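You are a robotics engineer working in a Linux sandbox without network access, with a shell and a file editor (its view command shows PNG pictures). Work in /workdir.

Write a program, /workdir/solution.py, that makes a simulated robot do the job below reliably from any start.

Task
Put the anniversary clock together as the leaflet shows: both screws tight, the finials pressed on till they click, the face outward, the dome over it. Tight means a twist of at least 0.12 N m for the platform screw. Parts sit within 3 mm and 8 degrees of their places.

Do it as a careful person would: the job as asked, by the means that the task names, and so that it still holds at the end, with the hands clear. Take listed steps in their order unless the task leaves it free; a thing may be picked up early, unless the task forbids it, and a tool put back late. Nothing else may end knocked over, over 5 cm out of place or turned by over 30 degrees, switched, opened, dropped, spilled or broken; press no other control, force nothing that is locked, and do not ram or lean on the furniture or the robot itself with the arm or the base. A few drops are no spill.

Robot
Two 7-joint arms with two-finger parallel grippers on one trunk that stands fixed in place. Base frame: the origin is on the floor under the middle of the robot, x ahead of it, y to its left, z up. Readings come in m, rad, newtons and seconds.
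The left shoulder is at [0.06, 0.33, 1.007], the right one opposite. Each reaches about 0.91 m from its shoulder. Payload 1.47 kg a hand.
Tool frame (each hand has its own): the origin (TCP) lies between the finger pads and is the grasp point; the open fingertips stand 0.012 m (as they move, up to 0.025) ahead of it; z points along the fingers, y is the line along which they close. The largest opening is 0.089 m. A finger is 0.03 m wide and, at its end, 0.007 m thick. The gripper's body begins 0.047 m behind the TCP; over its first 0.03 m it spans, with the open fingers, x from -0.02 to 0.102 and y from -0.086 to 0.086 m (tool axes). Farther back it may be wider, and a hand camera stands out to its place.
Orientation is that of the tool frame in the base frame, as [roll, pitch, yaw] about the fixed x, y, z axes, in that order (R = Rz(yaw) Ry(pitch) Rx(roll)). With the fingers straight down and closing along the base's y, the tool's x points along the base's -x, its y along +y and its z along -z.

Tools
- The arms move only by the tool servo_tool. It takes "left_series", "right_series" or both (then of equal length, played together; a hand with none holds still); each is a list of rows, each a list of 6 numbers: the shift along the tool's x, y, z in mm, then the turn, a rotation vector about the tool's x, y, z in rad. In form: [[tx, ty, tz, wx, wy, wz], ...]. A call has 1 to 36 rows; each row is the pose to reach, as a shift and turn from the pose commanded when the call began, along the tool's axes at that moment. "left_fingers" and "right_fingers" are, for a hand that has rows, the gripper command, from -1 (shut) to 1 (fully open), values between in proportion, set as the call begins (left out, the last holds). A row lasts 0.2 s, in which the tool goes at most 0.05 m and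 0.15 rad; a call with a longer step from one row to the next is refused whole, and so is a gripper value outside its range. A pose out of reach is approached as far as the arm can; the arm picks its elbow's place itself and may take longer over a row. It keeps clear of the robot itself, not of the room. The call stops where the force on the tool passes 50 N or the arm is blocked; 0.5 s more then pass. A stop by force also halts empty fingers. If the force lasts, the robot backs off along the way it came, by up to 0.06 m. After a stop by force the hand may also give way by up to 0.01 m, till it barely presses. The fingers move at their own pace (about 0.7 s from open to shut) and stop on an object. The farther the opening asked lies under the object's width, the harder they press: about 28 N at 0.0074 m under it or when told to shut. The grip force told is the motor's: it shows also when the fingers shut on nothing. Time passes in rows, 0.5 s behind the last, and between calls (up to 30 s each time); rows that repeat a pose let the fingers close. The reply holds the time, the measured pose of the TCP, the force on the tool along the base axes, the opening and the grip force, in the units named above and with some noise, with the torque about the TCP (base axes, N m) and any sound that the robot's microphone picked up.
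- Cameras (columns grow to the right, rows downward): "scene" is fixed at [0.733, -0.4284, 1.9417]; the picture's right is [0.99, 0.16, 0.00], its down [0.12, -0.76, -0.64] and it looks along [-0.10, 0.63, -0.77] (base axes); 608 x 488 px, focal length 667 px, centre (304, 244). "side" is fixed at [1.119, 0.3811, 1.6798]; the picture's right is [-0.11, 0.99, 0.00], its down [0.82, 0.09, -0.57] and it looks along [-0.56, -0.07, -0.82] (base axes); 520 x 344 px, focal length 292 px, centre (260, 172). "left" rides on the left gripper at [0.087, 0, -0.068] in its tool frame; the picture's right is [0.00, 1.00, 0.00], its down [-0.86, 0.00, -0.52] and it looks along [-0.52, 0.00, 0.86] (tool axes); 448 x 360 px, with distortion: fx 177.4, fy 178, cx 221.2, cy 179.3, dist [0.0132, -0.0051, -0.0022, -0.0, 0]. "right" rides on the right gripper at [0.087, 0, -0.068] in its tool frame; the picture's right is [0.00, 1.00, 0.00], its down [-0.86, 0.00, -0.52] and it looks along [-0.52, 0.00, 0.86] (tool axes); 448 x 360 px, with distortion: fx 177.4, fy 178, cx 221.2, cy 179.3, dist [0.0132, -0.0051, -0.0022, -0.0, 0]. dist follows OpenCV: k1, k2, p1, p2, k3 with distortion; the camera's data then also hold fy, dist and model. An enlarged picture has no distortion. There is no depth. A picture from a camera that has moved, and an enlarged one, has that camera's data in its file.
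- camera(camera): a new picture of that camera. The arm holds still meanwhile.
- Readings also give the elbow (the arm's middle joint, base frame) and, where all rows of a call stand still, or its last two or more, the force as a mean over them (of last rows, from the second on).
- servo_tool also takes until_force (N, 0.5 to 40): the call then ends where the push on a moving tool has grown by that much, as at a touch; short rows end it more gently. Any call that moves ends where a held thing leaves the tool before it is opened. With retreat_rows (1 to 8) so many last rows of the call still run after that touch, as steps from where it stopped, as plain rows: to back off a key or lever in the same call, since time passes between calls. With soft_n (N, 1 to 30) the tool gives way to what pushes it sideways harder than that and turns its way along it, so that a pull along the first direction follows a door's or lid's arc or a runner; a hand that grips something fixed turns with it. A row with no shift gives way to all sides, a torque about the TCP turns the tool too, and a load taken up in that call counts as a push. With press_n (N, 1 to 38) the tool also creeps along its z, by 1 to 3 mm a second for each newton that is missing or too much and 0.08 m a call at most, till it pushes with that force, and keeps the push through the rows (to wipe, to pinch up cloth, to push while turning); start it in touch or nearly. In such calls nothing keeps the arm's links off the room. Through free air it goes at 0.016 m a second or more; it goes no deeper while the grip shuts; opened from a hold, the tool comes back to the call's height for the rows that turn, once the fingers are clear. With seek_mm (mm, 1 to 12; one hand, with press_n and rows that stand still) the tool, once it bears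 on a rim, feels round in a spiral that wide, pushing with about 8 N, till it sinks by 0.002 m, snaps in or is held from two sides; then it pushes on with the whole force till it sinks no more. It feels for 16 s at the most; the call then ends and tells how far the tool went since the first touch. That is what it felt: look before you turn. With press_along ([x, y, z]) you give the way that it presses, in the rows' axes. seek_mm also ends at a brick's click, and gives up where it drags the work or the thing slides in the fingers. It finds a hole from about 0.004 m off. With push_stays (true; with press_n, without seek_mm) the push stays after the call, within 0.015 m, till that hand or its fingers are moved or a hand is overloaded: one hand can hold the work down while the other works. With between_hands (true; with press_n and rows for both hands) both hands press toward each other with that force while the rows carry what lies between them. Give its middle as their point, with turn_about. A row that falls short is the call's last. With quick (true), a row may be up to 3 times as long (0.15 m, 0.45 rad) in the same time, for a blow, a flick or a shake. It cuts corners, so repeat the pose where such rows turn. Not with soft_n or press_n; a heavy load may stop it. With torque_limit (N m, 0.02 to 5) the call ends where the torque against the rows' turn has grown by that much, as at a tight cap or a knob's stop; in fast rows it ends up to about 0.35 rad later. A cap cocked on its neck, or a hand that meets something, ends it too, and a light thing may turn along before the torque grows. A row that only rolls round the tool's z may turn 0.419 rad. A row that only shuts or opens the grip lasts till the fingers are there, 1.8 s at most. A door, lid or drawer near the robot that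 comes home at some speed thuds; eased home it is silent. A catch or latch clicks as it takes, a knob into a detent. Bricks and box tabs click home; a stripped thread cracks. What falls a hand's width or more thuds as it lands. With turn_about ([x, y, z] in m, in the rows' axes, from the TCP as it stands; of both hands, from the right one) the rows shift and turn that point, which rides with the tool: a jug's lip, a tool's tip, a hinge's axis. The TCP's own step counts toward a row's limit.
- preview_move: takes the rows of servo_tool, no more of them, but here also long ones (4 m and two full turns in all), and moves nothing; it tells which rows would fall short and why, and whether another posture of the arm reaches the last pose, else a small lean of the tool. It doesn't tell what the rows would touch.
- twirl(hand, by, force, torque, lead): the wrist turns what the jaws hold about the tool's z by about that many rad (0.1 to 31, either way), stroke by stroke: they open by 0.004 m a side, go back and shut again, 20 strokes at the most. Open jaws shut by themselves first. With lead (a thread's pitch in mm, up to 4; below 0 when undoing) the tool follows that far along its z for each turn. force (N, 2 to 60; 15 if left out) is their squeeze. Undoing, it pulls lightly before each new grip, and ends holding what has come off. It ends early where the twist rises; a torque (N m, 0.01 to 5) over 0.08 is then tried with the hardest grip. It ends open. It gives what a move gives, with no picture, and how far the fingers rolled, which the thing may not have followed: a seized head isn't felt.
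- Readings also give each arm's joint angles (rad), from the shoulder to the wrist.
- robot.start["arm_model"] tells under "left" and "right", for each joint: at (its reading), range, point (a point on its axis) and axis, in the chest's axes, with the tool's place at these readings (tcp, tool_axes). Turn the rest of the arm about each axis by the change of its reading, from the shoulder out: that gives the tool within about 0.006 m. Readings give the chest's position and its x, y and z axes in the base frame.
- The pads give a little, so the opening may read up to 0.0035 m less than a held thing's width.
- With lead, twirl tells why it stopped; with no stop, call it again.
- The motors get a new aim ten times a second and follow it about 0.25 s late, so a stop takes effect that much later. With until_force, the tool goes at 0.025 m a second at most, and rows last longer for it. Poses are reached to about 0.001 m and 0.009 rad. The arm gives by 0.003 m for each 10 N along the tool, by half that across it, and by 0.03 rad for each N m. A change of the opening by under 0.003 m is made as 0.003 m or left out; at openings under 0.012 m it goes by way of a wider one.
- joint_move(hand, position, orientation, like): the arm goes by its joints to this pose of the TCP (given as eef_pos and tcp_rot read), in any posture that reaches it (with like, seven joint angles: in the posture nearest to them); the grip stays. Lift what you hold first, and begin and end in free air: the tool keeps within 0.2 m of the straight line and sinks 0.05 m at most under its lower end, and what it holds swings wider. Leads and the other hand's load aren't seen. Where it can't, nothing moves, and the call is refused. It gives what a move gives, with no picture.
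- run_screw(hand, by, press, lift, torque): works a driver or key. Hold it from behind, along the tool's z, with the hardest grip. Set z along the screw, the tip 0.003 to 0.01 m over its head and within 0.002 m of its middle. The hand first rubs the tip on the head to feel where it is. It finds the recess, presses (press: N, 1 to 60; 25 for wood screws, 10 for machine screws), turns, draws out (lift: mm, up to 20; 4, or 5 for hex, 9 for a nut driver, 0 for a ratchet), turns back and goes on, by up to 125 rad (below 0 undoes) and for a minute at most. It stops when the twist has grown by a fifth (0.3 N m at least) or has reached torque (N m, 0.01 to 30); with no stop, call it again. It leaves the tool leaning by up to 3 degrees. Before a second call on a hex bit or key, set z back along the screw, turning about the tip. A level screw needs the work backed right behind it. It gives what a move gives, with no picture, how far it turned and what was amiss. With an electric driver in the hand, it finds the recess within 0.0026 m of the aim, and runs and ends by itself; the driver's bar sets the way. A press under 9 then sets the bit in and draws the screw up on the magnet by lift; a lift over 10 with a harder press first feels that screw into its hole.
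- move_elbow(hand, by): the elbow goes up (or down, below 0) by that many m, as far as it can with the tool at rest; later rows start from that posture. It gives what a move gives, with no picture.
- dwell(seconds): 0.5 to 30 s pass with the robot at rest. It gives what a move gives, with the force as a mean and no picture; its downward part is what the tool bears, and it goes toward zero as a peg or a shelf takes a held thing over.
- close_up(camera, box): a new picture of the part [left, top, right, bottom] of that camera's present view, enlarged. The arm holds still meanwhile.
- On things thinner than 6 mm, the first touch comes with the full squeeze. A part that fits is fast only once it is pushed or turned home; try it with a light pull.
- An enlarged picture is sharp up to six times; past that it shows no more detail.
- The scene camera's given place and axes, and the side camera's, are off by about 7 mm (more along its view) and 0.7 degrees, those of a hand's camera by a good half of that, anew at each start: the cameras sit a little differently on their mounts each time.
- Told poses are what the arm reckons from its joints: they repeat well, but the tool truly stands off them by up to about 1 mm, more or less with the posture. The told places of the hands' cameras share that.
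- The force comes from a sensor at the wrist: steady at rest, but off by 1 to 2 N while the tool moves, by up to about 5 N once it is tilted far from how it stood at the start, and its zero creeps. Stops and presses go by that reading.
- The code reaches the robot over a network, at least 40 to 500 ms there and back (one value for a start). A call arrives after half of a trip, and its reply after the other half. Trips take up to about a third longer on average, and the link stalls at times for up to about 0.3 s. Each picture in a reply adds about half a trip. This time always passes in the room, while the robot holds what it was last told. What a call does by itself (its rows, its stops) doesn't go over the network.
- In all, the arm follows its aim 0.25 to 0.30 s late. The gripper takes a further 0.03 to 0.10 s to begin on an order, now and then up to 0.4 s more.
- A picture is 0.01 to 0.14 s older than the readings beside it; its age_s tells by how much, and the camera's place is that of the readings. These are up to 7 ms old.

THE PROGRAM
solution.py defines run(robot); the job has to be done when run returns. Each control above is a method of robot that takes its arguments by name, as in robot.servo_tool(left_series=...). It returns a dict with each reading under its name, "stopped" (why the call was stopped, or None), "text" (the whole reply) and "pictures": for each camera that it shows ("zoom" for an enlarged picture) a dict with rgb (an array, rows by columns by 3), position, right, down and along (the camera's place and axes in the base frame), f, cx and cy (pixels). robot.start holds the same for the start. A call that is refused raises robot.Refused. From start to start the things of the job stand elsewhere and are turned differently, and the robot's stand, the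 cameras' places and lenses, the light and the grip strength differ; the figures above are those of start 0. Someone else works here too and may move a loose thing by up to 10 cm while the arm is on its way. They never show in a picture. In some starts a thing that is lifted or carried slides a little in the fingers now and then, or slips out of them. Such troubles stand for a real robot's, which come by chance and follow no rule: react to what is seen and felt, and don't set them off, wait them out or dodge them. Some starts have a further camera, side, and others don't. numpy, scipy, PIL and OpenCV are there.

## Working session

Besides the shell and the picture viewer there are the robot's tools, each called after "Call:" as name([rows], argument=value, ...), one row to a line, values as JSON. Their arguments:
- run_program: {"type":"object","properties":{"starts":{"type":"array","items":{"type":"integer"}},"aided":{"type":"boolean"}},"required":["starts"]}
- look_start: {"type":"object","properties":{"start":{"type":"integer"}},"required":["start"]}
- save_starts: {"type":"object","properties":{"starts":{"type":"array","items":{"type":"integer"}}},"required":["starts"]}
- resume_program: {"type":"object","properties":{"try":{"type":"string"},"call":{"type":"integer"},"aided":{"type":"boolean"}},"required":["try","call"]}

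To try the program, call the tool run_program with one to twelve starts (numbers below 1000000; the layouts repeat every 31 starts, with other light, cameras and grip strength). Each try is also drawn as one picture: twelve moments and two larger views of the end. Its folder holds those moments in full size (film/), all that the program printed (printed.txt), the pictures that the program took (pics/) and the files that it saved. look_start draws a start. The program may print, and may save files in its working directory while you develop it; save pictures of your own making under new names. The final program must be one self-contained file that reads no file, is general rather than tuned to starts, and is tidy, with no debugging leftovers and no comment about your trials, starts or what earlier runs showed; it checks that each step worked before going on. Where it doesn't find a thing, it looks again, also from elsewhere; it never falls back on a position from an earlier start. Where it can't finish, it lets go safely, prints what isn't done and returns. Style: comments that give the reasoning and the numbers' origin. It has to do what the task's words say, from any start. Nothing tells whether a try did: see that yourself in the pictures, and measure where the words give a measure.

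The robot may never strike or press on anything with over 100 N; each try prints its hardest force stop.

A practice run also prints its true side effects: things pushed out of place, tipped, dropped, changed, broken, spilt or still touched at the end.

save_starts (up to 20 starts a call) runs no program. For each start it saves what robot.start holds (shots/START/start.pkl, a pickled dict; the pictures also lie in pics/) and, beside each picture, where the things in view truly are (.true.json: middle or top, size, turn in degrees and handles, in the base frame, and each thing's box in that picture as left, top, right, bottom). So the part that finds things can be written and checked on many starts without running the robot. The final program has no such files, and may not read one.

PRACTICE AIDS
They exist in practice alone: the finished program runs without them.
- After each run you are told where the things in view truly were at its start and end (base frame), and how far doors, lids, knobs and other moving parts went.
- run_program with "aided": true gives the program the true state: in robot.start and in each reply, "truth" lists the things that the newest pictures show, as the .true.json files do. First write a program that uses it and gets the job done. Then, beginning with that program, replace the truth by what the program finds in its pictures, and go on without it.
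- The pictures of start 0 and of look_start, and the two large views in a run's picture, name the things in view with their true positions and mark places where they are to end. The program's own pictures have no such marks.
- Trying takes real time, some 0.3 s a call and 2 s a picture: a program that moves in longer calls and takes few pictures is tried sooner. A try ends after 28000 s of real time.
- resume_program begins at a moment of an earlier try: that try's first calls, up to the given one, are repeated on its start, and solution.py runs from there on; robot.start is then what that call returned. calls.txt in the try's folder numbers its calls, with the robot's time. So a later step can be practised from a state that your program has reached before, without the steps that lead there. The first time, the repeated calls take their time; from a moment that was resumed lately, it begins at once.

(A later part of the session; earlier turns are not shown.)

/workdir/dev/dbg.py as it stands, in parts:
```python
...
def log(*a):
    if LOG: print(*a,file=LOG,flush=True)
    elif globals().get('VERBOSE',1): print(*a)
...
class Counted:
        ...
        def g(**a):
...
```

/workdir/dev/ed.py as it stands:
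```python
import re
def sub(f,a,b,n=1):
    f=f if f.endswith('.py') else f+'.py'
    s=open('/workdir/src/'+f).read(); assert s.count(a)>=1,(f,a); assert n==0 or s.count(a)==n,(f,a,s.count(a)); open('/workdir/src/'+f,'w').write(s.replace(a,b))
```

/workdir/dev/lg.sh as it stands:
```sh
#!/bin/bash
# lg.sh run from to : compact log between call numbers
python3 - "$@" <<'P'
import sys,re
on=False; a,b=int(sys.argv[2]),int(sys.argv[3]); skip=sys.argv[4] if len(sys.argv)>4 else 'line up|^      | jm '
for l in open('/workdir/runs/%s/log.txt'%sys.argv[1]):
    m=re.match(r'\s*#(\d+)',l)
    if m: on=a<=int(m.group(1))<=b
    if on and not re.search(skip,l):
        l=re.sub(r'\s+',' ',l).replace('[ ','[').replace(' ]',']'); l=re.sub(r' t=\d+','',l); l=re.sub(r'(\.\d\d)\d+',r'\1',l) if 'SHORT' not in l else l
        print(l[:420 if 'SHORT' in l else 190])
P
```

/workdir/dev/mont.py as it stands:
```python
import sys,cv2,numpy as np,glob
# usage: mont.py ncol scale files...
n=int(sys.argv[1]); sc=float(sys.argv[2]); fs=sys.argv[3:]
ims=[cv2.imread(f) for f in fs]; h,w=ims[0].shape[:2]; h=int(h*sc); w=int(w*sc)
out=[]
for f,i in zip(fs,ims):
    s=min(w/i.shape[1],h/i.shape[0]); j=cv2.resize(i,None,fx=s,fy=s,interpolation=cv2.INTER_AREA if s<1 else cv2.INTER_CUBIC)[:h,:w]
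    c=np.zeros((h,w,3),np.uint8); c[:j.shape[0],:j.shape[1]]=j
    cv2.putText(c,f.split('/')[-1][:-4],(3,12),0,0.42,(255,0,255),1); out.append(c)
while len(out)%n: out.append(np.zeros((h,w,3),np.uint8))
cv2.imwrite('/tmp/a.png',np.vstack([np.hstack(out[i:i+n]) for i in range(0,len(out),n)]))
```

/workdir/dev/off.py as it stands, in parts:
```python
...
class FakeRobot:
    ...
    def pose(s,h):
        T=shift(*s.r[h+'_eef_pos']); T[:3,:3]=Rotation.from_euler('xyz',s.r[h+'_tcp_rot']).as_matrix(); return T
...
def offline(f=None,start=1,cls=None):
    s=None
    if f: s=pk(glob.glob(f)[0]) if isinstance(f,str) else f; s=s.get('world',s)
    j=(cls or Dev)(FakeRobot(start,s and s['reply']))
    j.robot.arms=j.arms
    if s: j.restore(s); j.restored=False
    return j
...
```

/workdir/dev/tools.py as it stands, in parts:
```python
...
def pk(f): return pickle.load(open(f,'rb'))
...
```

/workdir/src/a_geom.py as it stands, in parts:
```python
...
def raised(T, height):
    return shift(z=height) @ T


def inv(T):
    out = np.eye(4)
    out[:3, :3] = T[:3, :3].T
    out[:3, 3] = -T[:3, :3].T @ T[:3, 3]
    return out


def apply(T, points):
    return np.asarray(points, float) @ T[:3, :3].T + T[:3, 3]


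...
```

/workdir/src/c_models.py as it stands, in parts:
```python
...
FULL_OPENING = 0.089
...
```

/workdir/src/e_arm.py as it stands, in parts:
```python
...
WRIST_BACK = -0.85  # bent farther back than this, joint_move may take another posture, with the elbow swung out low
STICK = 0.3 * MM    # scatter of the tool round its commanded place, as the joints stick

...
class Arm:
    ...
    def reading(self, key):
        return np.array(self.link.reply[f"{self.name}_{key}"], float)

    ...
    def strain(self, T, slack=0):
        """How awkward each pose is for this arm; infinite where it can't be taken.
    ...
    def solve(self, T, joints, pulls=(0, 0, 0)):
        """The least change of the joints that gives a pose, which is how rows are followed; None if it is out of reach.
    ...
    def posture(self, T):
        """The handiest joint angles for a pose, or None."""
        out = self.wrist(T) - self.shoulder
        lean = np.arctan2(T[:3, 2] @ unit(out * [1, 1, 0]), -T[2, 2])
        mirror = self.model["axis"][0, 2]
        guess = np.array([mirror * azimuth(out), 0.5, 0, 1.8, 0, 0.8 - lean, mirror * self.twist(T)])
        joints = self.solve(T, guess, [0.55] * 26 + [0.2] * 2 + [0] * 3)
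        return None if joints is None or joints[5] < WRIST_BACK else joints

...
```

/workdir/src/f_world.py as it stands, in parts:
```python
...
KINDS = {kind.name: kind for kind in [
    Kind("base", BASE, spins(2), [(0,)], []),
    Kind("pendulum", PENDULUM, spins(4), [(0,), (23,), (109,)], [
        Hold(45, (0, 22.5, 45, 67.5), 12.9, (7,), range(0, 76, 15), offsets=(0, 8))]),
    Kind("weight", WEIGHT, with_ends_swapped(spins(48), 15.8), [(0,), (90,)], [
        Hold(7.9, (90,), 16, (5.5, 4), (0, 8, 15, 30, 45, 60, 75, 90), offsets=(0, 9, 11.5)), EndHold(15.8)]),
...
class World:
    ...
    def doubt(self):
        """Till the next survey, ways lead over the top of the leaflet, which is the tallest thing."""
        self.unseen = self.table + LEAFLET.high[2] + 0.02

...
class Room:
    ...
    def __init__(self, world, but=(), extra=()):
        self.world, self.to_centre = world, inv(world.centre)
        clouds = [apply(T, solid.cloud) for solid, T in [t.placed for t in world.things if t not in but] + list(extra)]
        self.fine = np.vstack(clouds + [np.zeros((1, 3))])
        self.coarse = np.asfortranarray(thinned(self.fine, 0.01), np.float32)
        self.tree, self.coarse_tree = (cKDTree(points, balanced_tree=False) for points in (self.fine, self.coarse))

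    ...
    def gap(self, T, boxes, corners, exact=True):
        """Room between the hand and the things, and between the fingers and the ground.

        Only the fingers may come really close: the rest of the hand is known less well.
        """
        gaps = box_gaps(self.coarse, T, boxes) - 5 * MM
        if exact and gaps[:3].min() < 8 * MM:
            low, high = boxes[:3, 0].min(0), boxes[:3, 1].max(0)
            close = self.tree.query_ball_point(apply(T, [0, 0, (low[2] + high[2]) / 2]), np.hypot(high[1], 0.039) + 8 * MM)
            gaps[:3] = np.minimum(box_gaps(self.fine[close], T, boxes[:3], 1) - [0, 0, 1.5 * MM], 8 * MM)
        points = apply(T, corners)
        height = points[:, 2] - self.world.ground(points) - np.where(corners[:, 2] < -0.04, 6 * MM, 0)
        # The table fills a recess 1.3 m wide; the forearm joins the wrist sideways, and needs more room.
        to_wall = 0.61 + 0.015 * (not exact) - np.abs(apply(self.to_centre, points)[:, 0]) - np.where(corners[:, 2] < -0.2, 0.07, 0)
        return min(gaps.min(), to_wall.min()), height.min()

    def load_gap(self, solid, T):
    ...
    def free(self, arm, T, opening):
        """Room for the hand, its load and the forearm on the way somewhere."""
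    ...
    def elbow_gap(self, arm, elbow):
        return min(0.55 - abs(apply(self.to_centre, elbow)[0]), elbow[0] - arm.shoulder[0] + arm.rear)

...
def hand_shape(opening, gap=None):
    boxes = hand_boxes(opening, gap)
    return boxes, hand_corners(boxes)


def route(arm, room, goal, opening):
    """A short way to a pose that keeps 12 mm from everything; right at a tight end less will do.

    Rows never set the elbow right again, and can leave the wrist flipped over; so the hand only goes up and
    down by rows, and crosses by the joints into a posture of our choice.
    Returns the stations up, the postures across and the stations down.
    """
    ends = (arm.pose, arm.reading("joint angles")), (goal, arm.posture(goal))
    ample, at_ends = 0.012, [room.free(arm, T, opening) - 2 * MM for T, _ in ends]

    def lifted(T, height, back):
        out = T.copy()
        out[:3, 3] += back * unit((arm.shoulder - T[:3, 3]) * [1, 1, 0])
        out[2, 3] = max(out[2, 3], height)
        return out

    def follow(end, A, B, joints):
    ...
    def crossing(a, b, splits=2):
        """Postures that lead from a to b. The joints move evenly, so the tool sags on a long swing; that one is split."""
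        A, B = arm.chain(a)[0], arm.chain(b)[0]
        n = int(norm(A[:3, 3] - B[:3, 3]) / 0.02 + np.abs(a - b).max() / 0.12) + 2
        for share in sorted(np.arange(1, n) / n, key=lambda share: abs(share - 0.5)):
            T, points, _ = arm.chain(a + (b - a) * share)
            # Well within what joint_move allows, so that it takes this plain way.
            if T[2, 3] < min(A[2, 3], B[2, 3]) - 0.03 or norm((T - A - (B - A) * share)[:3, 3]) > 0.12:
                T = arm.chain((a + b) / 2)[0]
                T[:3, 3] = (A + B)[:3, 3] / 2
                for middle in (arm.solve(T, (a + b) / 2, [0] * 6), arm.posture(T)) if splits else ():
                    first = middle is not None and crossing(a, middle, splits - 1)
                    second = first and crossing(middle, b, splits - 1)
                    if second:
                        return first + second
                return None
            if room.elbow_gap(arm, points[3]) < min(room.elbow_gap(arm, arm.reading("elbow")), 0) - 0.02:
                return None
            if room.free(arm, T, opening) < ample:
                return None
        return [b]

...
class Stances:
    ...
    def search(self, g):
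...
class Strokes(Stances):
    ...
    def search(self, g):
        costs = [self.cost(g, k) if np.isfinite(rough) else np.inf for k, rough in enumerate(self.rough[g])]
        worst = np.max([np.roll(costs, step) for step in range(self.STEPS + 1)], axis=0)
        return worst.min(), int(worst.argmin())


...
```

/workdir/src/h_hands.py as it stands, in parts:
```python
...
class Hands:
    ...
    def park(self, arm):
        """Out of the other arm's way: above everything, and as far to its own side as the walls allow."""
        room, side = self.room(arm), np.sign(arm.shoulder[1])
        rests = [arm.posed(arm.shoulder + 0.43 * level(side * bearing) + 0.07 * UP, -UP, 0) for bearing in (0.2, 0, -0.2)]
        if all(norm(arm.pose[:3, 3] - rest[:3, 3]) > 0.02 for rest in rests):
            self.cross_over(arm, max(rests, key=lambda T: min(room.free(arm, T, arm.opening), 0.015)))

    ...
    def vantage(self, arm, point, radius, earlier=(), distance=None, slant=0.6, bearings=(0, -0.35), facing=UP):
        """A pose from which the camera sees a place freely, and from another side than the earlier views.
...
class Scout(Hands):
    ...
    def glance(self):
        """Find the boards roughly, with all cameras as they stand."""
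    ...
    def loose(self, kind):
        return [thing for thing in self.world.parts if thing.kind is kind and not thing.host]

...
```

```bash
cd /workdir; export OMP_NUM_THREADS=1 OPENBLAS_NUM_THREADS=1; python - <<'P'
exec(open('/workdir/dev/ed.py').read())
sub('f_world','''for middle in (arm.solve(T, (a + b) / 2, [0] * 6), arm.posture(T)) if splits else ():''','''for middle in (arm.solve(T, (a + b) / 2, [0] * 6), arm.posture(T), (a + b) / 2) if splits else ():''')
sub('f_world','''            if room.free(arm, T, opening) < ample:
                return None''','''            if room.free(arm, T, opening) < ample or T[2, 3] < room.world.unseen:
                return None''')
P
cat > /tmp/r3.py <<'P'
exec(open('/workdir/dev/off.py').read()); VERBOSE=0
for s in range(20):
    j=offline(None,s); j.glance(); j.world.doubt(); out=[]
    for arm in j.arms:
        room=j.room(arm); q=arm.reading('joint angles'); f=room.free(arm,arm.pose,arm.opening); P0=arm.pose[:3,3]; e=room.elbow_gap(arm,arm.reading('elbow'))
        try: j.park(arm); out.append('ok %.3f'%f)
        except Trouble: out.append('FAIL %s %s %s free %.3f elbow %.3f'%(arm.name,P0,q,f,e))
    print(s,out)
P
python /tmp/r3.py
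```

```text
0 ['ok -0.017', 'ok 0.020']
1 ['ok 0.020', 'ok 0.020']
2 ['ok 0.020', 'ok 0.020']
3 ['ok 0.020', 'ok 0.020']
4 ['ok 0.020', 'ok 0.020']
5 ['ok 0.020', 'ok 0.020']
6 ['ok 0.020', 'ok 0.020']
7 ['ok 0.020', 'FAIL right [ 0.38 -0.57  1.09] [-0.78 -0.26  0.12  1.97  0.03  1.44  2.48] free -0.127 elbow 0.021']
8 ['ok 0.020', 'ok 0.020']
9 ['ok 0.020', 'ok 0.020']
10 ['ok 0.020', 'ok 0.020']
11 ['ok 0.020', 'ok 0.020']
12 ['ok 0.020', 'ok 0.020']
13 ['ok -0.000', 'ok 0.020']
14 ['ok -0.043', 'ok 0.020']
15 ['ok 0.020', 'ok 0.020']
16 ['ok 0.020', 'ok 0.020']
17 ['ok 0.020', 'ok 0.020']
18 ['ok 0.020', 'ok 0.020']
19 ['ok 0.020', 'ok 0.020']
```

```bash
cd /workdir; export OMP_NUM_THREADS=1 OPENBLAS_NUM_THREADS=1; python - <<'P'
exec(open('/workdir/dev/ed.py').read())
sub('f_world','''        # The table fills a recess 1.3 m wide; the forearm joins the wrist sideways, and needs more room.
        to_wall = 0.61 + 0.015 * (not exact) - np.abs(apply(self.to_centre, points)[:, 0]) - np.where(corners[:, 2] < -0.2, 0.07, 0)
        return min(gaps.min(), to_wall.min()), height.min()
''','''        return min(gaps.min(), self.wall_gap(T, corners) + 0.015 * (not exact)), height.min()

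    def wall_gap(self, T, corners):
        """The table fills a recess 1.3 m wide; the forearm joins the wrist sideways, and needs more room."""
        aside = np.abs(apply(self.to_centre @ T, corners)[:, 0]) + np.where(corners[:, 2] < -0.2, 0.07, 0)
        return self.half_width - aside.max()
''')
sub('f_world','''        self.world, self.to_centre = world, inv(world.centre)
''','''        self.world, self.to_centre, self.half_width = world, inv(world.centre), 0.61
''')
sub('f_world','''    ends = (arm.pose, arm.reading("joint angles")), (goal, arm.posture(goal))
''','''    # A hand that starts far out to the side shows that there is room there.
    room.half_width -= min(room.wall_gap(arm.pose, hand_shape(round(opening, 3))[1]), 0)
    ends = (arm.pose, arm.reading("joint angles")), (goal, arm.posture(goal))
''')
P
python /tmp/r3.py | grep -c FAIL; cat > /tmp/r4.py <<'P'
exec(open('/workdir/dev/off.py').read()); VERBOSE=0
j=offline('/workdir/runs/049_start2/s0127*',2); arm=j.arms[0]; print(arm.reading('joint angles'),arm.pose[:3,3],arm.pose[:3,2])
th=j.loose(KINDS['pendulum'])[0]; T=j.vantage(arm,th.middle,th.solid.radius); print(T[:3,3],T[:3,2],arm.posture(T))
print(route(arm,j.room(arm),T,FULL_OPENING)[1])
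P
python /tmp/r4.py;  dev/lg.sh 049_start2 127 260 '^      ' | tail -12
```

```text
0
[ 2.15  0.66 -1.46  2.64  0.12 -0.07  1.01] [0.49 0.11 0.87] [ 0.71  0.1  -0.7 ]
[0.77 0.22 0.82] [ 0.33  0.4  -0.85] [ 0.42  0.9  -0.23  1.27 -0.45  0.82  0.31]
[array([ 1.42,  0.53, -1.1 ,  2.03, -0.25,  0.51,  0.47]), array([ 0.42,  0.78, -0.21,  1.19, -0.42,  1.  ,  0.21])]
 #218 jm left dt 1.7 dq 0.63 dp 0.04 miss 0.04 0.3 [0.4 0.3 -0. 1.8 0. 0.9 -0.] 
 #219 jm left dt 1.5 dq 0.62 dp 0.04 miss 0.05 1.0 [0.8 0.3 -0.3 2. -0.6 0.8 0.5] 
 #223 jm left dt 1.8 dq 0.59 dp 0.05 miss 0.05 0.4 [1.4 0.3 -0.8 2.2 -0.3 0.5 0.7] 
 #224 jm left dt 1.2 dq 0.40 dp 0.02 miss 0.01 0.7 [1.8 0.4 -1.2 2.4 -0.1 0.3 0.8] 
 #225 jm left dt 1.3 dq 0.43 dp 0.02 miss 0.06 0.5 [2. 0.7 -1.3 2.6 0.1 -0.2 1.1] 
#228 base turn bit [604.9 124.7 800.] tilt 0.0 0.86 [-0.23 -0.06 -0.01 -0.39 0.07 0.39] 
#228 plan pendulum left 0.01 left 0.52 direct [-11.65 0. 61.41 1620.22 2424.83 213.31] 
TROUBLE no free way for the hand ['work', 'bring', 'take', 'examine', 'look', 'travel', 'cross_over', 'route'] 
#230 step fit the pendulum (1 to go) 
 #232 jm left dt 2.6 dq 1.63 dp 0.02 miss 0.11 0.7 [1.4 0.3 -1.2 0.8 0. 2. -1.] 
 #233 jm left dt 2.2 dq 1.28 dp 0.02 miss 0.03 0.8 [0.6 0.1 -0. 0.9 -0.2 1.9 -2.3] 
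 #247 jm left dt 6.3 dq 3.60 dp 0.26 miss 0.01 0.5 [-0. -0.2 -0.1 2.1 0.5 1. 1.4] 
```

```bash
cd /workdir; export OMP_NUM_THREADS=1 OPENBLAS_NUM_THREADS=1; cat > /tmp/r4.py <<'P'
exec(open('/workdir/dev/off.py').read()); VERBOSE=0
j=offline('/workdir/runs/049_start2/s0127*',2); arm=j.arms[0]; T=raised(arm.pose,-.04)
print(arm.posture(T), arm.posture(arm.pose), arm.strain(T))
import re
R=[]
for f in glob.glob('/workdir/runs/049*/q.pkl'):
    for r in pk(f):
        q=r[5][2]; e=r[5][3]
        R.append((q[2],e[2],q[5],q[4],r[5][0][2]))
R=np.array(R); print(len(R)); print(np.histogram(np.abs(R[:,0]),[0,.3,.5,.7,.9,1.1,1.3,3])[0]); print(np.histogram(R[:,1],[.9,1,1.05,1.1,1.15,1.2,1.25,1.4])[0])
P
python /tmp/r4.py; dev/lg.sh 049_start12 690 830 'line up|^      | jm |examine|last look' | cut -c1-150
```

```text
[ 1.99  0.71 -1.25  2.63  0.17 -0.18  1.04] [ 1.08  0.02 -0.49  2.47 -1.58  0.48  2.24] 0.08134601939863798
2733
[2368  298   12    8    0   24   23]
[   0    0   25   71  349 1288 1000]
#696 pins 0.0 
#696 plan platform left 0.06 None inf staged None 
#696 plan platform left 0.06 None inf staged None 
#696 without dome 0 inf inf 
#696 plan platform left 0.06 None inf staged None 
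#696 without screw 0 inf inf 
#696 plan platform left 0.06 None inf staged None 
#696 without dome 2 inf inf 
#696 plan platform left 0.06 None inf staged None 
#696 without screw 2 inf inf 
TROUBLE no hand can take the platform as it lies ['work', 'bring', 'take'] 
#698 step fit the platform (1 to go) 
#785 survey table 0.74 
#802 base turn bit [654.8 71.5 800.5] tilt 0.0 0.60 [-0.27 0.08 -0.32 0.95 0.12 -2.33] 
#806 host base [655.5 72.1 788.] tilt 0.1 0.93 [0.11 -0.02 -0.08 -0.07 -0.08 0.] 
#808 mark bit [668.4 32.1 835.7] tilt 0.1 0.73 [-0.09 0.04 -0.] 
#810 mark bit [642.4 111.9 835.7] tilt 0.1 0.91 [-0.03 -0.11 -0.] 
#810 plan platform left 0.06 None inf staged None 
#818 pins 0.0 
#818 plan platform left 0.06 None inf staged None 
#818 plan platform left 0.06 None inf staged None 
#818 without dome 0 inf inf 
#818 plan platform left 0.06 None inf staged None 
#818 without screw 0 inf inf 
#818 plan platform left 0.06 None inf staged None 
#818 without dome 2 inf inf 
#818 plan platform left 0.06 None inf staged None 
#818 without screw 2 inf inf 
TROUBLE no hand can take the platform as it lies ['work', 'bring', 'take'] 
#820 step fit the platform (1 to go) 
```

```bash
cd /workdir; export OMP_NUM_THREADS=1 OPENBLAS_NUM_THREADS=1; python - <<'P'
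exec(open('/workdir/dev/ed.py').read())
sub('e_arm','''        return None if joints is None or joints[5] < WRIST_BACK else joints''','''        return None if joints is None or joints[5] < WRIST_BACK or abs(joints[2]) > ELBOW_ASIDE else joints''')
sub('e_arm','''STICK = 0.3''','''ELBOW_ASIDE = 0.9   # the third joint's angle up to which the elbow stays well above the table
STICK = 0.3''')
P
grep -n "step fit the platform" runs/049_start12/log.txt | head -3;  grep -n "step fit the platform" runs/049_start3/log.txt | head -4; dev/lg.sh 049_start12 455 600 'line up|^      | jm |without|host base' | cut -c1-130 | head -50
```

```text
200:#474 t=585 step fit the platform (1 to go)
268:#584 t=720 step fit the platform (1 to go)
312:#698 t=834 step fit the platform (1 to go)
357:#838 t=1051 step fit the platform (1 to go)
384:#871 t=1102 step fit the platform (1 to go)
453:#984 t=1238 step fit the platform (1 to go)
494:#1105 t=1374 step fit the platform (1 to go)
#457 last look pillar [659.7 480.4 780.7] tilt 0.0 0.53 0.67 
#460 grip pillar 0.01 0.01 [0.29 -0.13 -0.17 1.43 -1.87 -4.76] 
#465 in hand pillar [668.4 33.4 878.8] tilt 0.4 0.45 [-0.01 -0.06 0.43 1.56 -5.57 -0.] 
#470 lowered True [0.57 0.27 -1.32] [-0.6 0.4 0.4] 
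#474 confirm pillar [669.9 31.7 798.2] tilt 0.9 0.61 [-0.65 -0.15 -0.43 -5.17 -16.3 -0.] 
#474 step fit the platform (1 to go) 
#480 mark bit [669. 32.3 835.6] tilt 0.0 0.77 [-0.05 0.09 -0.] 
#482 mark bit [642.4 112. 835.6] tilt 0.0 0.93 [-0.13 0.07 0.] 
#482 plan platform left 0.06 None inf staged None 
#491 pins 0.75 
#491 examine platform [813.1 461.5 757.2] tilt 13.0 0.82 
#491 plan platform left 0.06 left 2.52 direct [-12.05 0. 23.59 0. 2617.99 0.] 
#496 last look platform [813.2 461. 757.] tilt 14.2 0.73 0.79 
#499 grip platform 0.02 0.02 [0.38 0.34 -0.17 4.23 3.07 -0.58] 
#505 in hand platform [655.3 71.5 853.6] tilt 0.4 0.72 [0.48 -0.06 0.29 -1.94 4.96 3.37] 
#511 lowered True [-0.09 -0.41 2.03] [0.6 -0.4 1.4] 
#514 in hand platform [654.8 72.3 853.4] tilt 0.1 0.77 [-0.28 -0.07 -0.03 -0.22 -2.1 0.68] 
#521 lowered True [-0.36 -0.01 1.95] [-0.2 0.2 0.7] 
#524 in hand platform [655.4 71.4 853.1] tilt 0.2 0.77 [0.03 0.02 -0.08 1.45 -2.93 -1.9] 
#531 lowered True [0.46 0.01 3.17] [0. 0.3 0.4] 
#535 in hand platform [656. 71.5 854.2] tilt 0.5 0.68 [0.25 0.02 0.1 -1.03 5.1 1.84] 
#542 lowered True [0.29 -0.62 3.99] [-0.2 0.2 0.8] 
#545 in hand platform [654. 71.9 853.3] tilt 0.4 0.76 [0.14 -0.02 -0.14 0. 5.87 -0.01] 
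#550 lowered True [0.32 0.39 4.02] [0. 0.3 0.7] 
#553 in hand platform [655.1 73.1 853.4] tilt 0.1 0.69 [0.05 0.05 -0.05 -0.12 2.84 0.51] 
#557 lowered True [0.41 -0.12 2.55] [0.6 -0.1 1.2] 
#560 in hand platform [654.6 71.6 852.8] tilt 0.5 0.83 [-0.6 0.02 0.55 0.78 -1.82 -1.63] 
#567 lowered True [0.63 0.2 5.65] [-0.2 0.2 0.9] 
#570 in hand platform [655. 72.7 853.1] tilt 0.4 0.78 [-0.05 -0.06 0.49 0.48 4.64 -0.71] 
#577 lowered True [0.16 -0.23 3.19] [-0.1 0.2 0.7] 
TROUBLE the platform does not go onto its place ['work', 'bring', 'insert'] 
 #582 servo_tool heard thud stopped stopped in row 4 (left hand): the held thing left the tool; the commanded pose is now the meas
#584 step fit the platform (1 to go) 
```

```bash
cd /workdir; grep -n "^ROD_TOP\|^PLINTH\|^ROD\b\|PILLAR_HEIGHT =\|^PLATE\|^ROD_END\|^PLATFORM" src/c_models.py; python3 - <<'P'
import glob,re
for f in sorted(glob.glob('/workdir/runs/04[3-9]*/log.txt')):
    on=False; out=[]
    for l in open(f):
        if ' step ' in l: on='platform' in l
        if not on: continue
        if ' plan platform' in l and 'direct' in l: g=l.split('direct')[1].replace('[',' ').replace(']',' ').split()
        if ' grip platform' in l: out.append('| g(%.0f,%.0f,%.0f lean%.0f)'%(float(g[0]),float(g[1]),float(g[2]),180-sum(float(x)**2 for x in g[3:])**.5*.0573))
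        m=re.search(r'(lowered|sought) (\w+) \[(.*?)\]',l)
        if m: out.append(m.group(1)[0]+'%.1f'%float(m.group(3).split()[2]))
        m=re.search(r'confirm platform .*tilt ([\d.]+) ([\d.]+) \[(.*?)\]',l)
        if m: out.append('C(t%s z%.1f)'%(m.group(1),float(m.group(3).split()[2])))
        if 'TROUBLE' in l and 'no hand' not in l: out.append('T:'+l[8:40].split('[')[0])
    if out: print(f[14:25],*out)
P
dev/lg.sh 049_start3 838 1000 'line up|^      | jm |without|host base|mark|in hand' | cut -c1-150
```

```text
5:ROD, ROD_TOP, PLINTH, LEDGE = 42.0, 95.4, 25.5, 16.3
16:ROD_END = Solid([turned([(4, SHANK - 0.2), (4, SHANK - 0.1)], STEEL), mouth((0, 0), SHANK - 0.1, 2.65)])
32:PLATE = Solid([block(52, 14, (0, PLATFORM_THICK)),
34:PLATE_PINS = Solid([pin((s * 12, 0), PLATFORM_THICK, 12.5) for s in SIDES])
35:PLATFORM = Solid(PLATE.pieces + PLATE_PINS.pieces)
044_start1/ | g(-13,-0,29 lean7) l4.6 l0.3 C(t0.7 z0.1)
044_start12 T:a rod's end is not where it was  T:a rod's end is not where it was 
044_start16 | g(-1,0,21 lean20) l5.2 l5.5 l5.4 l0.6 C(t0.4 z0.2)
044_start5/ T:a rod's end is not where it was 
045_start0/ | g(0,-0,30 lean-0) l-0.0 C(t0.3 z-0.5)
045_start1/ | g(-13,-0,29 lean7) l7.6 l5.2 l3.6 l5.3 l0.6 C(t0.7 z0.0)
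045_start10 | g(0,-0,30 lean-0) l5.3 l5.0 l5.3 l2.9 l5.5 l4.8 l5.7 l0.7 C(t0.7 z0.1)
045_start12 | g(-12,0,24 lean30) l-0.1 C(t0.2 z-1.6)
045_start14 | g(-12,0,21 lean30) l-0.5 C(t0.5 z-1.1)
045_start5/ T:the platform is no longer where 
049_start12 | g(-12,0,24 lean30) l2.0 l1.9 l3.2 l4.0 l4.0 l2.5 l5.7 l3.2 T:the platform does not go onto it
049_start16 | g(-1,0,21 lean20) l4.6 l4.7 l5.0 l0.5 C(t0.5 z-0.1)
049_start3/ | g(-1,0,21 lean20) | g(11,0,26 lean-0) l4.0 l4.1 l3.9 l3.8 l3.3 l3.0 l3.0 l2.8 T:the platform does not go onto it | g(11,0,26 lean-0) T:the platform slipped out of the 
049_start4/ | g(11,0,26 lean-0) | g(0,0,21 lean-0) l0.2 C(t0.2 z-0.4)
#838 confirm pillar [606.7 -7.6 798.4] tilt 0.5 0.83 [-0.77 -0.35 -0.08 1.33 -9.92 -0.] 
#838 step fit the platform (1 to go) 
#844 plan platform left 0.08 left 8.81 staged [-13.15 -11.28 31.17 1538.81 2197.64 412.32] 
#855 pins 0.96 
#855 examine platform [761.9 474.5 763.5] tilt 12.3 0.89 
#855 plan platform left 0.08 left 8.79 staged [-13.15 -11.28 31.17 1538.81 2197.64 412.32] 
#855 plan platform left 0.08 left 8.88 staged [-13.15 -11.28 31.17 1538.81 2197.64 412.32] 
#855 plan platform left 0.08 left 8.88 staged [-13.15 -11.28 31.17 1538.81 2197.64 412.32] 
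#855 plan platform left 0.08 left 8.88 staged [-13.15 -11.28 31.17 1538.81 2197.64 412.32] 
#855 plan platform left 0.08 left 8.88 staged [-13.15 -11.28 31.17 1538.81 2197.64 412.32] 
#859 last look platform [761.7 474.3 763.8] tilt 12.0 0.78 0.66 
#862 grip platform 0.00 0.00 [0.03 0.24 -0.27 -0.75 5.04 3.8] 
#869 set down True [0.75 -0.29 0.82] 
#871 step fit the platform (1 to go) 
#880 plan platform left 0.08 left 1.62 direct [11. 0. 25.57 -0. -3141.59 -0.] 
#889 pins 0.85 
#889 examine platform [745.7 141. 746.6] tilt 0.0 0.83 
#889 plan platform left 0.08 left 1.72 direct [11. 0. 25.57 -0. -3141.59 -0.] 
#892 last look platform [745.8 140.9 746.8] tilt 0.0 0.73 0.61 
#895 grip platform 0.02 0.02 [-0.28 -0. -0.31 5.53 1.65 -0.68] 
#908 lowered True [0.37 0.32 3.98] [0.1 0.1 -0.2] 
#918 lowered True [0.4 0.1 4.14] [-0.5 0. 0.1] 
#928 lowered True [0.43 -0.37 3.88] [0.5 -0.4 0.2] 
#938 lowered True [0.15 -0.82 3.77] [0.3 0.1 0.] 
#947 lowered True [0.52 -0.16 3.34] [0.4 0. 0.5] 
#957 lowered True [0.37 0.07 3.] [0.2 0. 0.5] 
#965 lowered True [0.48 0.05 2.99] [0.3 -0.3 0.4] 
#973 lowered True [0.24 -0.2 2.77] [0.5 -0.4 0.] 
TROUBLE the platform does not go onto its place ['work', 'bring', 'insert'] 
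#980 set down True [0.58 -0.08 -1.36] 
#984 step fit the platform (1 to go) 
```

```bash
cd /workdir; n=$(grep -m1 "step fit the screw" runs/049_start4/log.txt | sed 's/#\([0-9]*\).*/\1/'); m=$(grep -m2 "step tighten" runs/049_start4/log.txt | tail -1| sed 's/#\([0-9]*\).*/\1/'); dev/lg.sh 049_start4 $n $m 'line up|^      | jm |without|host base|twirl |survey' | cut -c1-130; ls runs/049_start4/*blade*.jpg runs/049_start16/*blade*.jpg| head -20; sed -n '/^def handle/,/^LEFT_BOARD/p' src/c_models.py | head -24
```

```text
#424 mark bit [677.3 217.2 835.2] tilt 0.1 0.90 [0.33 0.52 -0.] 
#424 step fit the screw (2 to go) 
#424 plan screw left 1.48 right 7.36 staged [-15.18 0. 25.01 0. 2268.93 0.] 
#434 examine screw [671.3 -246.9 753.] tilt 0.0 0.81 
#434 plan screw left 1.48 right 2.87 staged [0. 0. 29.92 -0. -3141.59 -0.] 
#438 last look screw [671.2 -246.9 753.] tilt 0.0 0.81 0.81 
#441 grip screw 0.00 0.00 [-0.35 0.53 0.04 1.61 -1.97 -0.17] 
#447 in hand screw [599. -3.9 766.1] tilt 0.2 0.92 [-0.04 -0.01 0.27 -0.05 1.9 0.] 
#449 set down True [0.27 0.49 0.95] 
#451 step fit the screw (2 to go) 
#451 plan screw left 1.48 right 7.23 staged [-15.18 0. 25.01 0. 2268.93 0.] 
#460 examine screw [590.4 25. 738.9] tilt 40.6 0.58 
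#460 plan screw left 1.48 None inf staged None 
#460 plan screw left 1.48 None inf staged None 
#460 plan screw left 1.48 None inf staged None 
#460 plan screw left 1.48 None inf staged None 
#460 plan screw left 1.48 None inf staged None 
#460 plan screw left 1.48 None inf staged None 
#460 plan screw left 1.48 None inf staged None 
#460 plan screw left 1.48 None inf staged None 
TROUBLE no hand can take the screw as it lies ['work', 'bring', 'take'] 
#462 step fit the screw (2 to go) 
#564 base turn bit [668.3 176. 804.3] tilt 0.0 0.74 [0.38 -0.59 -0.21 -0.9 -0.1 6.] 
#564 plan screw left 1.48 right 9.86 staged [-15.18 0. 25.01 0. 2268.93 0.] 
#575 examine screw [591.6 27.2 744.2] tilt 46.1 0.89 
#575 plan screw left 1.48 right 6.80 staged [-15.18 0. 25.01 0. 2268.93 0.] 
#580 last look screw [591.9 27. 744.4] tilt 46.6 0.63 0.95 
#583 grip screw 0.01 0.01 [-0.33 -0.21 -0.1 2.02 -3.11 0.11] 
#590 in hand screw [542. 69.3 758.6] tilt 0.1 0.94 [-0.14 0.02 -0.12 0.06 0.5 0.07] 
#592 set down True [0.16 0.36 0.34] 
#594 step fit the screw (2 to go) 
#594 plan screw left 1.48 left 6.34 staged [-15.18 0. 25.01 0. 2268.93 0.] 
#605 examine screw [598.5 -2.3 752.5] tilt 0.0 0.90 
#605 plan screw left 1.48 left 1.50 direct [0. 0. 29.92 -0. -3141.59 -0.] 
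#610 last look screw [598.5 -2.2 752.5] tilt 0.0 0.90 0.86 
#613 grip screw 0.00 0.00 [0.08 0.14 0.2 4.61 -4. 0.61] 
#619 in hand screw [677.2 217.9 851.7] tilt 0.2 0.96 [0.01 0.03 0.12 0.03 0.5 -0.] 
#623 mark bit [677. 216.8 835.3] tilt 0.1 0.76 [-0.39 -0.03 0.] 
#626 stood True [-0.56 0.06 3.97] [0.2 -0.1 0.2] 
#628 step run down screw 2 
#632 platform at True 0.60 0.01 [-0.2 0.4 0.2] 
#634 head 0.00 [-0.14 -0.04 3.8] [1.1 0.1 0.3] 
#635 twirled None 0.01 [0.06 0.76 3.08] 1.59 
#636 twirled None 0.01 [-0.04 0.56 2.38] 1.59 
#637 twirled None 0.01 [0.26 0.56 1.38] 1.60 
#638 twirled the twist at the wrist rose to the torque asked for 0.01 [-0.14 0.26 0.98] 0.40 
#640 step fit the screw (1 to go) 
#640 plan screw left 1.48 left 1.49 direct [0. 0. 29.92 -0. -3141.59 -0.] 
#649 examine screw [542.5 71. 744.1] tilt 0.0 0.92 
#649 plan screw left 1.48 left 1.49 direct [0. 0. 29.92 -0. -3141.59 -0.] 
#653 last look screw [542.5 71. 744.1] tilt 0.0 0.88 0.81 
#656 grip screw 0.00 0.00 [-0. -0.24 -0.46 1.61 2.04 -1.95] 
#662 in hand screw [660.2 135.3 852.2] tilt 0.4 0.96 [-0.06 0.04 -0.28 0.13 -0.42 0.] 
#666 mark bit [660.3 135.2 835.3] tilt 0.1 0.80 [0.01 -0.39 -0.] 
#670 stood True [0.1 -0.15 3.89] [-0.4 0.3 -0.1] 
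#672 step run down screw 1 
#676 platform at True 0.48 0.01 [-0.3 0.4 0.] 
#678 head 0.00 [0.09 0.37 4.] [-0.9 0.3 1.9] 
#679 twirled None 0.01 [-0.31 -0.43 3.18] 1.46 
#680 twirled None 0.01 [-0.61 -0.13 2.38] 1.47 
#681 twirled None 0.01 [-0.61 -0.43 1.48] 1.46 
#682 twirled the twist at the wrist rose to the torque asked for 0.01 [-1.21 -0.63 0.98] 0.27 
#684 step tighten the screws 
#684 plan driver left 2.35 [-47.74 0. 77.11 0. 2356.19 0.] 
#694 examine screwdriver [554.7 -53.4 761.] tilt 82.7 0.63 
#694 plan driver left 2.17 [-47.74 0. 77.11 0. 2356.19 0.] 
#700 last look screwdriver [554.7 -53.5 761.] tilt 83.4 0.60 0.46 
#703 grip screwdriver 0.03 0.03 [-0.01 0.25 -0.55 -0.32 5. 1.67] 
#709 in hand screwdriver [660.9 135.7 897.9] tilt 0.2 0.43 [-0.2 -0.07 0.55 -0.4 -0.9 -0.41] 
#714 blade bit [659.9 135.7 858.9] tilt 0.2 0.0 [0. 0. 0.] 
TROUBLE the driver's blade is not where it should be ['work', 'tighten', 'drive', 'sight_blade'] 
#720 set down True [0.48 -0.26 -0.3] 
#724 step tighten the screws 
runs/049_start16/n0823_blade_bit0.jpg
runs/049_start16/n0963_blade_bit0.jpg
runs/049_start16/n1102_blade_bit0.jpg
runs/049_start16/n1247_blade_bit0.jpg
runs/049_start16/n1385_blade_bit0.jpg
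runs/049_start16/n1523_blade_bit0.jpg
runs/049_start4/n0714_blade_bit0.jpg
runs/049_start4/n0855_blade_bit0.jpg
runs/049_start4/n0980_blade_bit0.jpg
runs/049_start4/n1119_blade_bit0.jpg
runs/049_start4/n1247_blade_bit0.jpg
runs/049_start4/n1376_blade_bit0.jpg
runs/049_start4/n1504_blade_bit0.jpg
def handle(profile, stuff):
    """A piece of the screwdriver's handle, whose section is a rounded oblong."""
    a = np.arange(32) * np.pi / 16
    ring = np.c_[np.cos(a), np.sin(a)]
    ring *= [0.92, 1] / (np.abs(ring) ** 2.8).sum(1, keepdims=True) ** (1 / 2.8)
    return Piece([(r * x, r * y, z) for r, z in profile for x, y in ring], stuff)


# Its origin is its point. The shaft mirrors its surroundings and has no edges to trust; the yellow counts as brass.
BLADE = Solid([turned([(0.1, 0), (2.4, 3.9), (2.85, 7), (2.85, 16)], BLACK)])
SCREWDRIVER = Solid([
    *BLADE.pieces, turned([(3, 16), (3, 44)], OTHER), handle([(12, 44), (14.4, 48.5), (13.2, 55)], BRASS),
    handle([(13.2, 55), (15.9, 64), (17.3, 86.5)], BLACK), handle([(17.3, 86.5), (13.1, 92), (5, 95)], BRASS)])


def board(fixtures):
    """A blue board, with its origin in the middle of its top; x runs to the right as the robot sees it."""
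    solid = Solid([block(135, 130, (-8, -0.1), OTHER), block(135, 130, (-0.1, 0), BLUE), *fixtures])
    # Its flat top counts as ground; only the rim and the fixtures are obstacles.
    top = skin(solid.pieces[1], 2 * MM)
    solid.cloud = np.vstack([top[(np.abs(top[:, :2]) > [0.133, 0.128]).any(1)], Solid(fixtures).cloud])
    return solid
```

```bash
cd /workdir; python dev/mont.py 3 1 runs/049_start4/n0694*.jpg runs/049_start4/n0709*.jpg runs/049_start4/n0714*.jpg runs/049_start16/n0823*.jpg runs/049_start4/n0460*0.jpg; grep -n "^class Solid" -A28 src/b_solid.py
```

```text
72:class Solid:
73-    """Pieces that show in a picture, and clear ones that are only in the way."""
74-
75-    def __init__(self, pieces, clear=(), spacing=2 * MM):
76-        self.pieces, self.clear, self.spacing = list(pieces), list(clear), spacing
77-        self.points = np.vstack([p.points for p in self.pieces + self.clear])
78-        self.low, self.high = self.points.min(0), self.points.max(0)
79-        self.middle = (self.low + self.high) / 2
80-        self.radius = np.linalg.norm(self.points - self.middle, axis=1).max()
81-
82-    @functools.cached_property
83-    def cloud(self):
84-        bulk = [p for p in self.pieces + self.clear if p.stuff != HOLE]
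85-        return thinned(np.vstack([skin(p, self.spacing) for p in bulk]), self.spacing)
86-
87-
```

View /tmp/a.png

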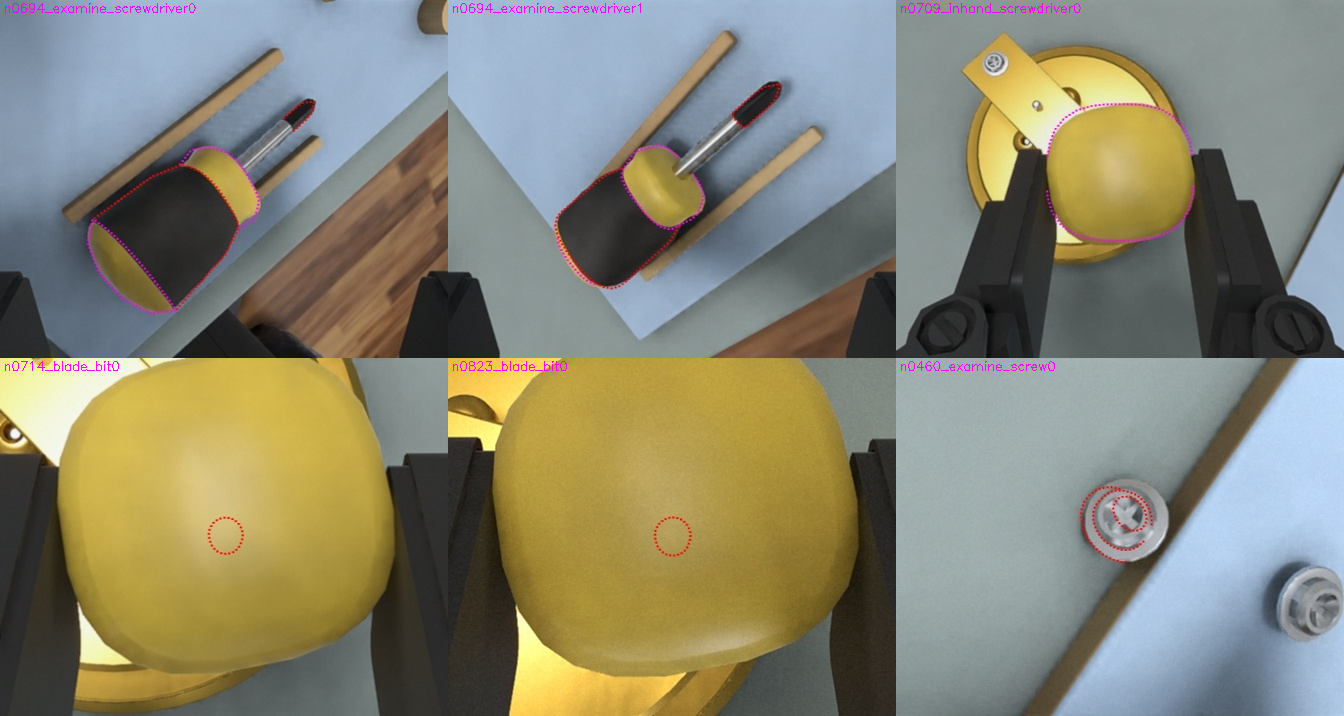

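```bash
cd /workdir; export OMP_NUM_THREADS=1; grep -n "def rough_poses" -A22 src/g_find.py; dev/lg.sh 049_start16 440 800 'line up|^      | jm |without|host base|twirl|survey|plan|mark|grip|in hand|last look|head|platform at' | cut -c1-130; dev/lg.sh 049_start3 100 700 'line up|^      | jm |without|host |twirl|survey|plan|mark|grip|in hand|lowered|examine' | cut -c1-130 | head -40
```

```text
88:def rough_poses(kind, steps=1):
89-    """The ways in which a part may be met with, so many times 15 degrees apart."""
90-    rests = list(kind.rests) + {
91-        "face": [np.eye(4)],    # in its holder
92-        "platform": [raised(kind.rests[0], 0.0095), kind.resting(10), kind.resting(20, 90)]}.get(kind.name, [])
93-    return [yaw @ rest for rest in rests for yaw in ROUND[:1 if kind.round and abs(rest[2, 2]) > 0.999 else None:steps]]
94-
95-
96-class Search:
97-    """Views laid onto one chart of the table, in which parts are told by their silhouettes.
98-
99-    What stands out from the ground is its redness, (r - g) / (r + g). Counted from the green table's,
100-    it is -0.02 on the boards, 0.035 on steel and paper and over 0.07 on brass and wood.
101-    """
102-
103-    def __init__(self, world, views, centre, half, step):
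104-        self.world, self.chart = world, Chart([*centre[:2], world.table + 4 * MM], half, step)
105-        self.views, self.red, self.open = views, [], []
106-        for view in views:
107-            # The hand fills the picture from 9 degrees under the camera's axis down.
108-            shown = view.rgb.any(2) & (np.arange(view.size[1])[:, None] < view.centre[1] + 0.16 * view.f)
109-            steep = lengths(self.chart.places - view.pose[:3, 3]) < 1.7 * (view.pose[2, 3] - self.chart.z)
110-            red = self.chart.lay(view, view.tones[..., 2]) - view.eye.table_red
#450 set down True [-0.18 0.08 1.35] 
#452 step fit the screw (2 to go) 
#460 examine screw [635.9 359.5 752.4] tilt 0.0 0.79 
#482 stood True [-0.39 -0.16 3.98] [-0.4 -0.4 0.] 
#484 step run down screw 2 
#496 step fit the screw (1 to go) 
#507 examine screw [571.2 -360.2 743.9] tilt 46.8 0.53 
TROUBLE no hand can take the screw as it lies ['work', 'bring', 'take'] 
#509 step fit the screw (1 to go) 
#608 base turn bit [671.6 72.7 804.6] tilt 0.1 0.74 [0.41 0.01 -0.16 1.26 0.11 3.76] 
#619 examine screw [571.3 -359.8 743.7] tilt 49.5 0.54 
TROUBLE no hand can take the screw as it lies ['work', 'bring', 'take'] 
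#621 step fit the screw (1 to go) 
#722 base turn bit [671.7 72.7 804.5] tilt 0.1 0.77 [0.4 -0.06 -0.21 1.23 0.1 2.56] 
#733 examine screw [572.2 -361.2 744.7] tilt 1.3 0.67 
#748 set down True [-0.32 0. 1.05] 
#750 step fit the screw (1 to go) 
#761 examine screw [565.8 -39.4 744.] tilt 0.0 0.81 
#781 stood True [-0.44 -0.4 3.23] [-1. -0.7 -0.4] 
#783 step run down screw 1 
#795 step tighten the screws 
#101 base turn bit [602.5 36.4 800.4] tilt 0.0 0.83 [0.67 0.03 -0. 0.43 -1.95 -4.4] 
#113 last look pendulum [716.3 317. 778.4] tilt 23.5 0.84 0.85 
#128 confirm pendulum [602.4 36.3 797.3] tilt 0.3 0.72 [0.17 -0.13 0.59 -4.65 -4.43 5.05] 
#128 step fit the weight (4 to go) 
#138 on seat weight [618.1 21.5 785.5] tilt 5.2 0.25 [-0.4 -0.85 2.4 65.66 62.68 -0.] 
#148 on seat weight [587.2 51.3 784.5] tilt 3.9 0.23 [0.21 2.29 1.5 31.42 -59.63 -0.] 
#158 on seat weight [587.6 19. 785.4] tilt 6.8 0.24 [1.02 0.22 2.34 52.3 -105.85 0.12] 
#168 on seat weight [615.9 52.4 789.] tilt 2.7 0.21 [1.18 -1.36 5.89 -34.04 -33.38 -0.02] 
#181 last look weight [535.6 377.6 748.2] tilt 0.0 0.92 0.91 
#202 confirm weight [588.4 18.8 783.2] tilt 0.5 0.71 [-0.62 0.05 0.18 0.02 7. 0.] 
#202 step fit the weight (3 to go) 
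#212 on seat weight [619.7 21. 786.4] tilt 11.9 0.23 [-0.2 1.62 3.4 192.01 75.52 -0.19] 
#220 on seat weight [584.8 49.1 790.9] tilt 22.2 0.25 [4.07 -1.78 8.46 -166.71 -349.46 0.57] 
#228 on seat weight [617.8 53.8 787.4] tilt 4.6 0.20 [-0.61 1.57 4.27 78.12 -5.66 0.04] 
#241 last look weight [620.4 344.7 755.8] tilt 0.0 0.8 0.89 
#261 confirm weight [617.3 53.7 783.9] tilt 0.2 0.54 [-0.32 -0.44 0.69 0.56 1.34 -0.] 
#261 step fit the weight (2 to go) 
#271 on seat weight [621. 22.3 789.4] tilt 9.9 0.22 [-1.13 0.02 6.27 -164.01 60.02 0.06] 
#281 on seat weight [586.5 50.1 787.2] tilt 12.5 0.25 [2.14 0.93 4.25 -28.48 -215.24 -0.08] 
TROUBLE the part is nowhere to be seen ['work', 'bring', 'take'] 
#283 step fit the weight (2 to go) 
#375 base turn bit [602.5 36.4 800.3] tilt 0.0 0.79 [0.01 -0.02 -0.16 0.28 -0.06 -0.52] 
#387 last look weight [642.5 510.8 756.6] tilt 0.0 0.48 0.0 
TROUBLE the weight is no longer where it was ['work', 'bring', 'take', 'pick'] 
#389 step fit the weight (2 to go) 
#479 base turn bit [602.5 36.3 800.3] tilt 0.0 0.81 [-0.05 0.03 -0.16 0.41 -0.17 -0.44] 
#491 last look weight [606.3 488.9 756.2] tilt 0.0 0.91 0.96 
#513 confirm weight [585.1 50.7 783.3] tilt 0.6 0.78 [-0.04 0.1 0.06 -0.17 7.86 0.] 
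#513 step fit the weight (1 to go) 
#525 last look weight [627.6 452.5 755.8] tilt 0.0 0.81 0.95 
#547 confirm weight [620.7 22.5 784.] tilt 0.4 0.61 [0.35 0.27 0.77 0.61 -6.26 -0.] 
#547 step fit the pillar (2 to go) 
#561 last look pillar [659.5 480.7 779.9] tilt 0.0 0.67 0.66 
#579 confirm pillar [599.4 78.3 798.8] tilt 0.1 0.75 [0.13 -0.42 0.46 -0.07 1.53 -0.] 
#579 step fit the pillar (1 to go) 
#592 last look pillar [659.5 420.8 780.7] tilt 0.2 0.57 0.71 
TROUBLE the pillar slipped out of the left hand ['work', 'bring', 'insert', 'travel', 'cross_over', 'swing_to', 'use'] 
#599 step fit the pillar (1 to go) 
#683 base turn bit [602.6 38.3 800.3] tilt 0.0 0.81 [0.34 0.4 -0.09 0.5 -0.1 5.] 
#698 last look pillar [685.2 -11.4 747.7] tilt 90.0 0.77 0.68 
```

```bash
cd /workdir; python dev/mont.py 3 1 runs/049_start16/n0507*.jpg runs/049_start16/n0619*0.jpg runs/049_start16/n0733*.jpg runs/049_start3/n0387*.jpg; grep -m1 -A17 "survey table" runs/049_start3/log.txt | tr -d '\n' | sed 's/  */ /g'; sed -n '/^SCREW\b/,/^$/p' src/c_models.py
```

```text
#86 t=63 survey table 0.7397 base [603. 36. 788.] t0 dome [ 766. -178. 845.] t0 movement [ 732. -342. 770.] t2 screwdriver [ 590. -160. 760.] t82 pendulum [717. 317. 778.] t23 finial [ 757. -298. 754.] t91 finial [ 644. -246. 754.] t90 weight [621. 345. 756.] t3 weight [536. 378. 748.] t89 screw [577. -89. 752.] t46 screw [ 580. -313. 752.] t46 face [767. 316. 776.] t3 #87 jm right dt 17.7 dq 0.98 dp 0.23 miss 0.03 0.6 [-0. -0.2 -0. 1.9 -0. 1.4 -0. ] #89 jm left dt 3.3 dq 2.02 dp 0.40 miss 0.03 0.9 [ 0.5 0.3 0. 2.7 -0. -0.6 -0. ] #93 jm left dt 3.3 dq 1.37 dp 0.12 miss 0.01 0.8 [ 0.9 0.5 -0.3 1.8 -0.6 0.7 0.4] #97 jm left dt 1.6 dq 0.59 dp 0.04 miss 0.01 0.5 [ 0.5 0.4 0. 1.7 0. 0.9 -0. ] #98 jm left dt 1.6 dq 0.59 dp 0.04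 miss 0.01 0.6 [ 0. 0.4 0.3 1.8 0.6 0.8 -0.4] SCREW = Solid([
    turned([(1.9, 0), (2.35, 0.6), (2.35, SHANK)], HEAD), turned([(6.15, SHANK), (6.15, 5.1)], STEEL),
    turned([(4.5, 5.1), (4.5, 7.2), (3.75, 8.4)], HEAD), mouth((0, 0), 8.4, 2.85)], spacing=1.5 * MM)
```

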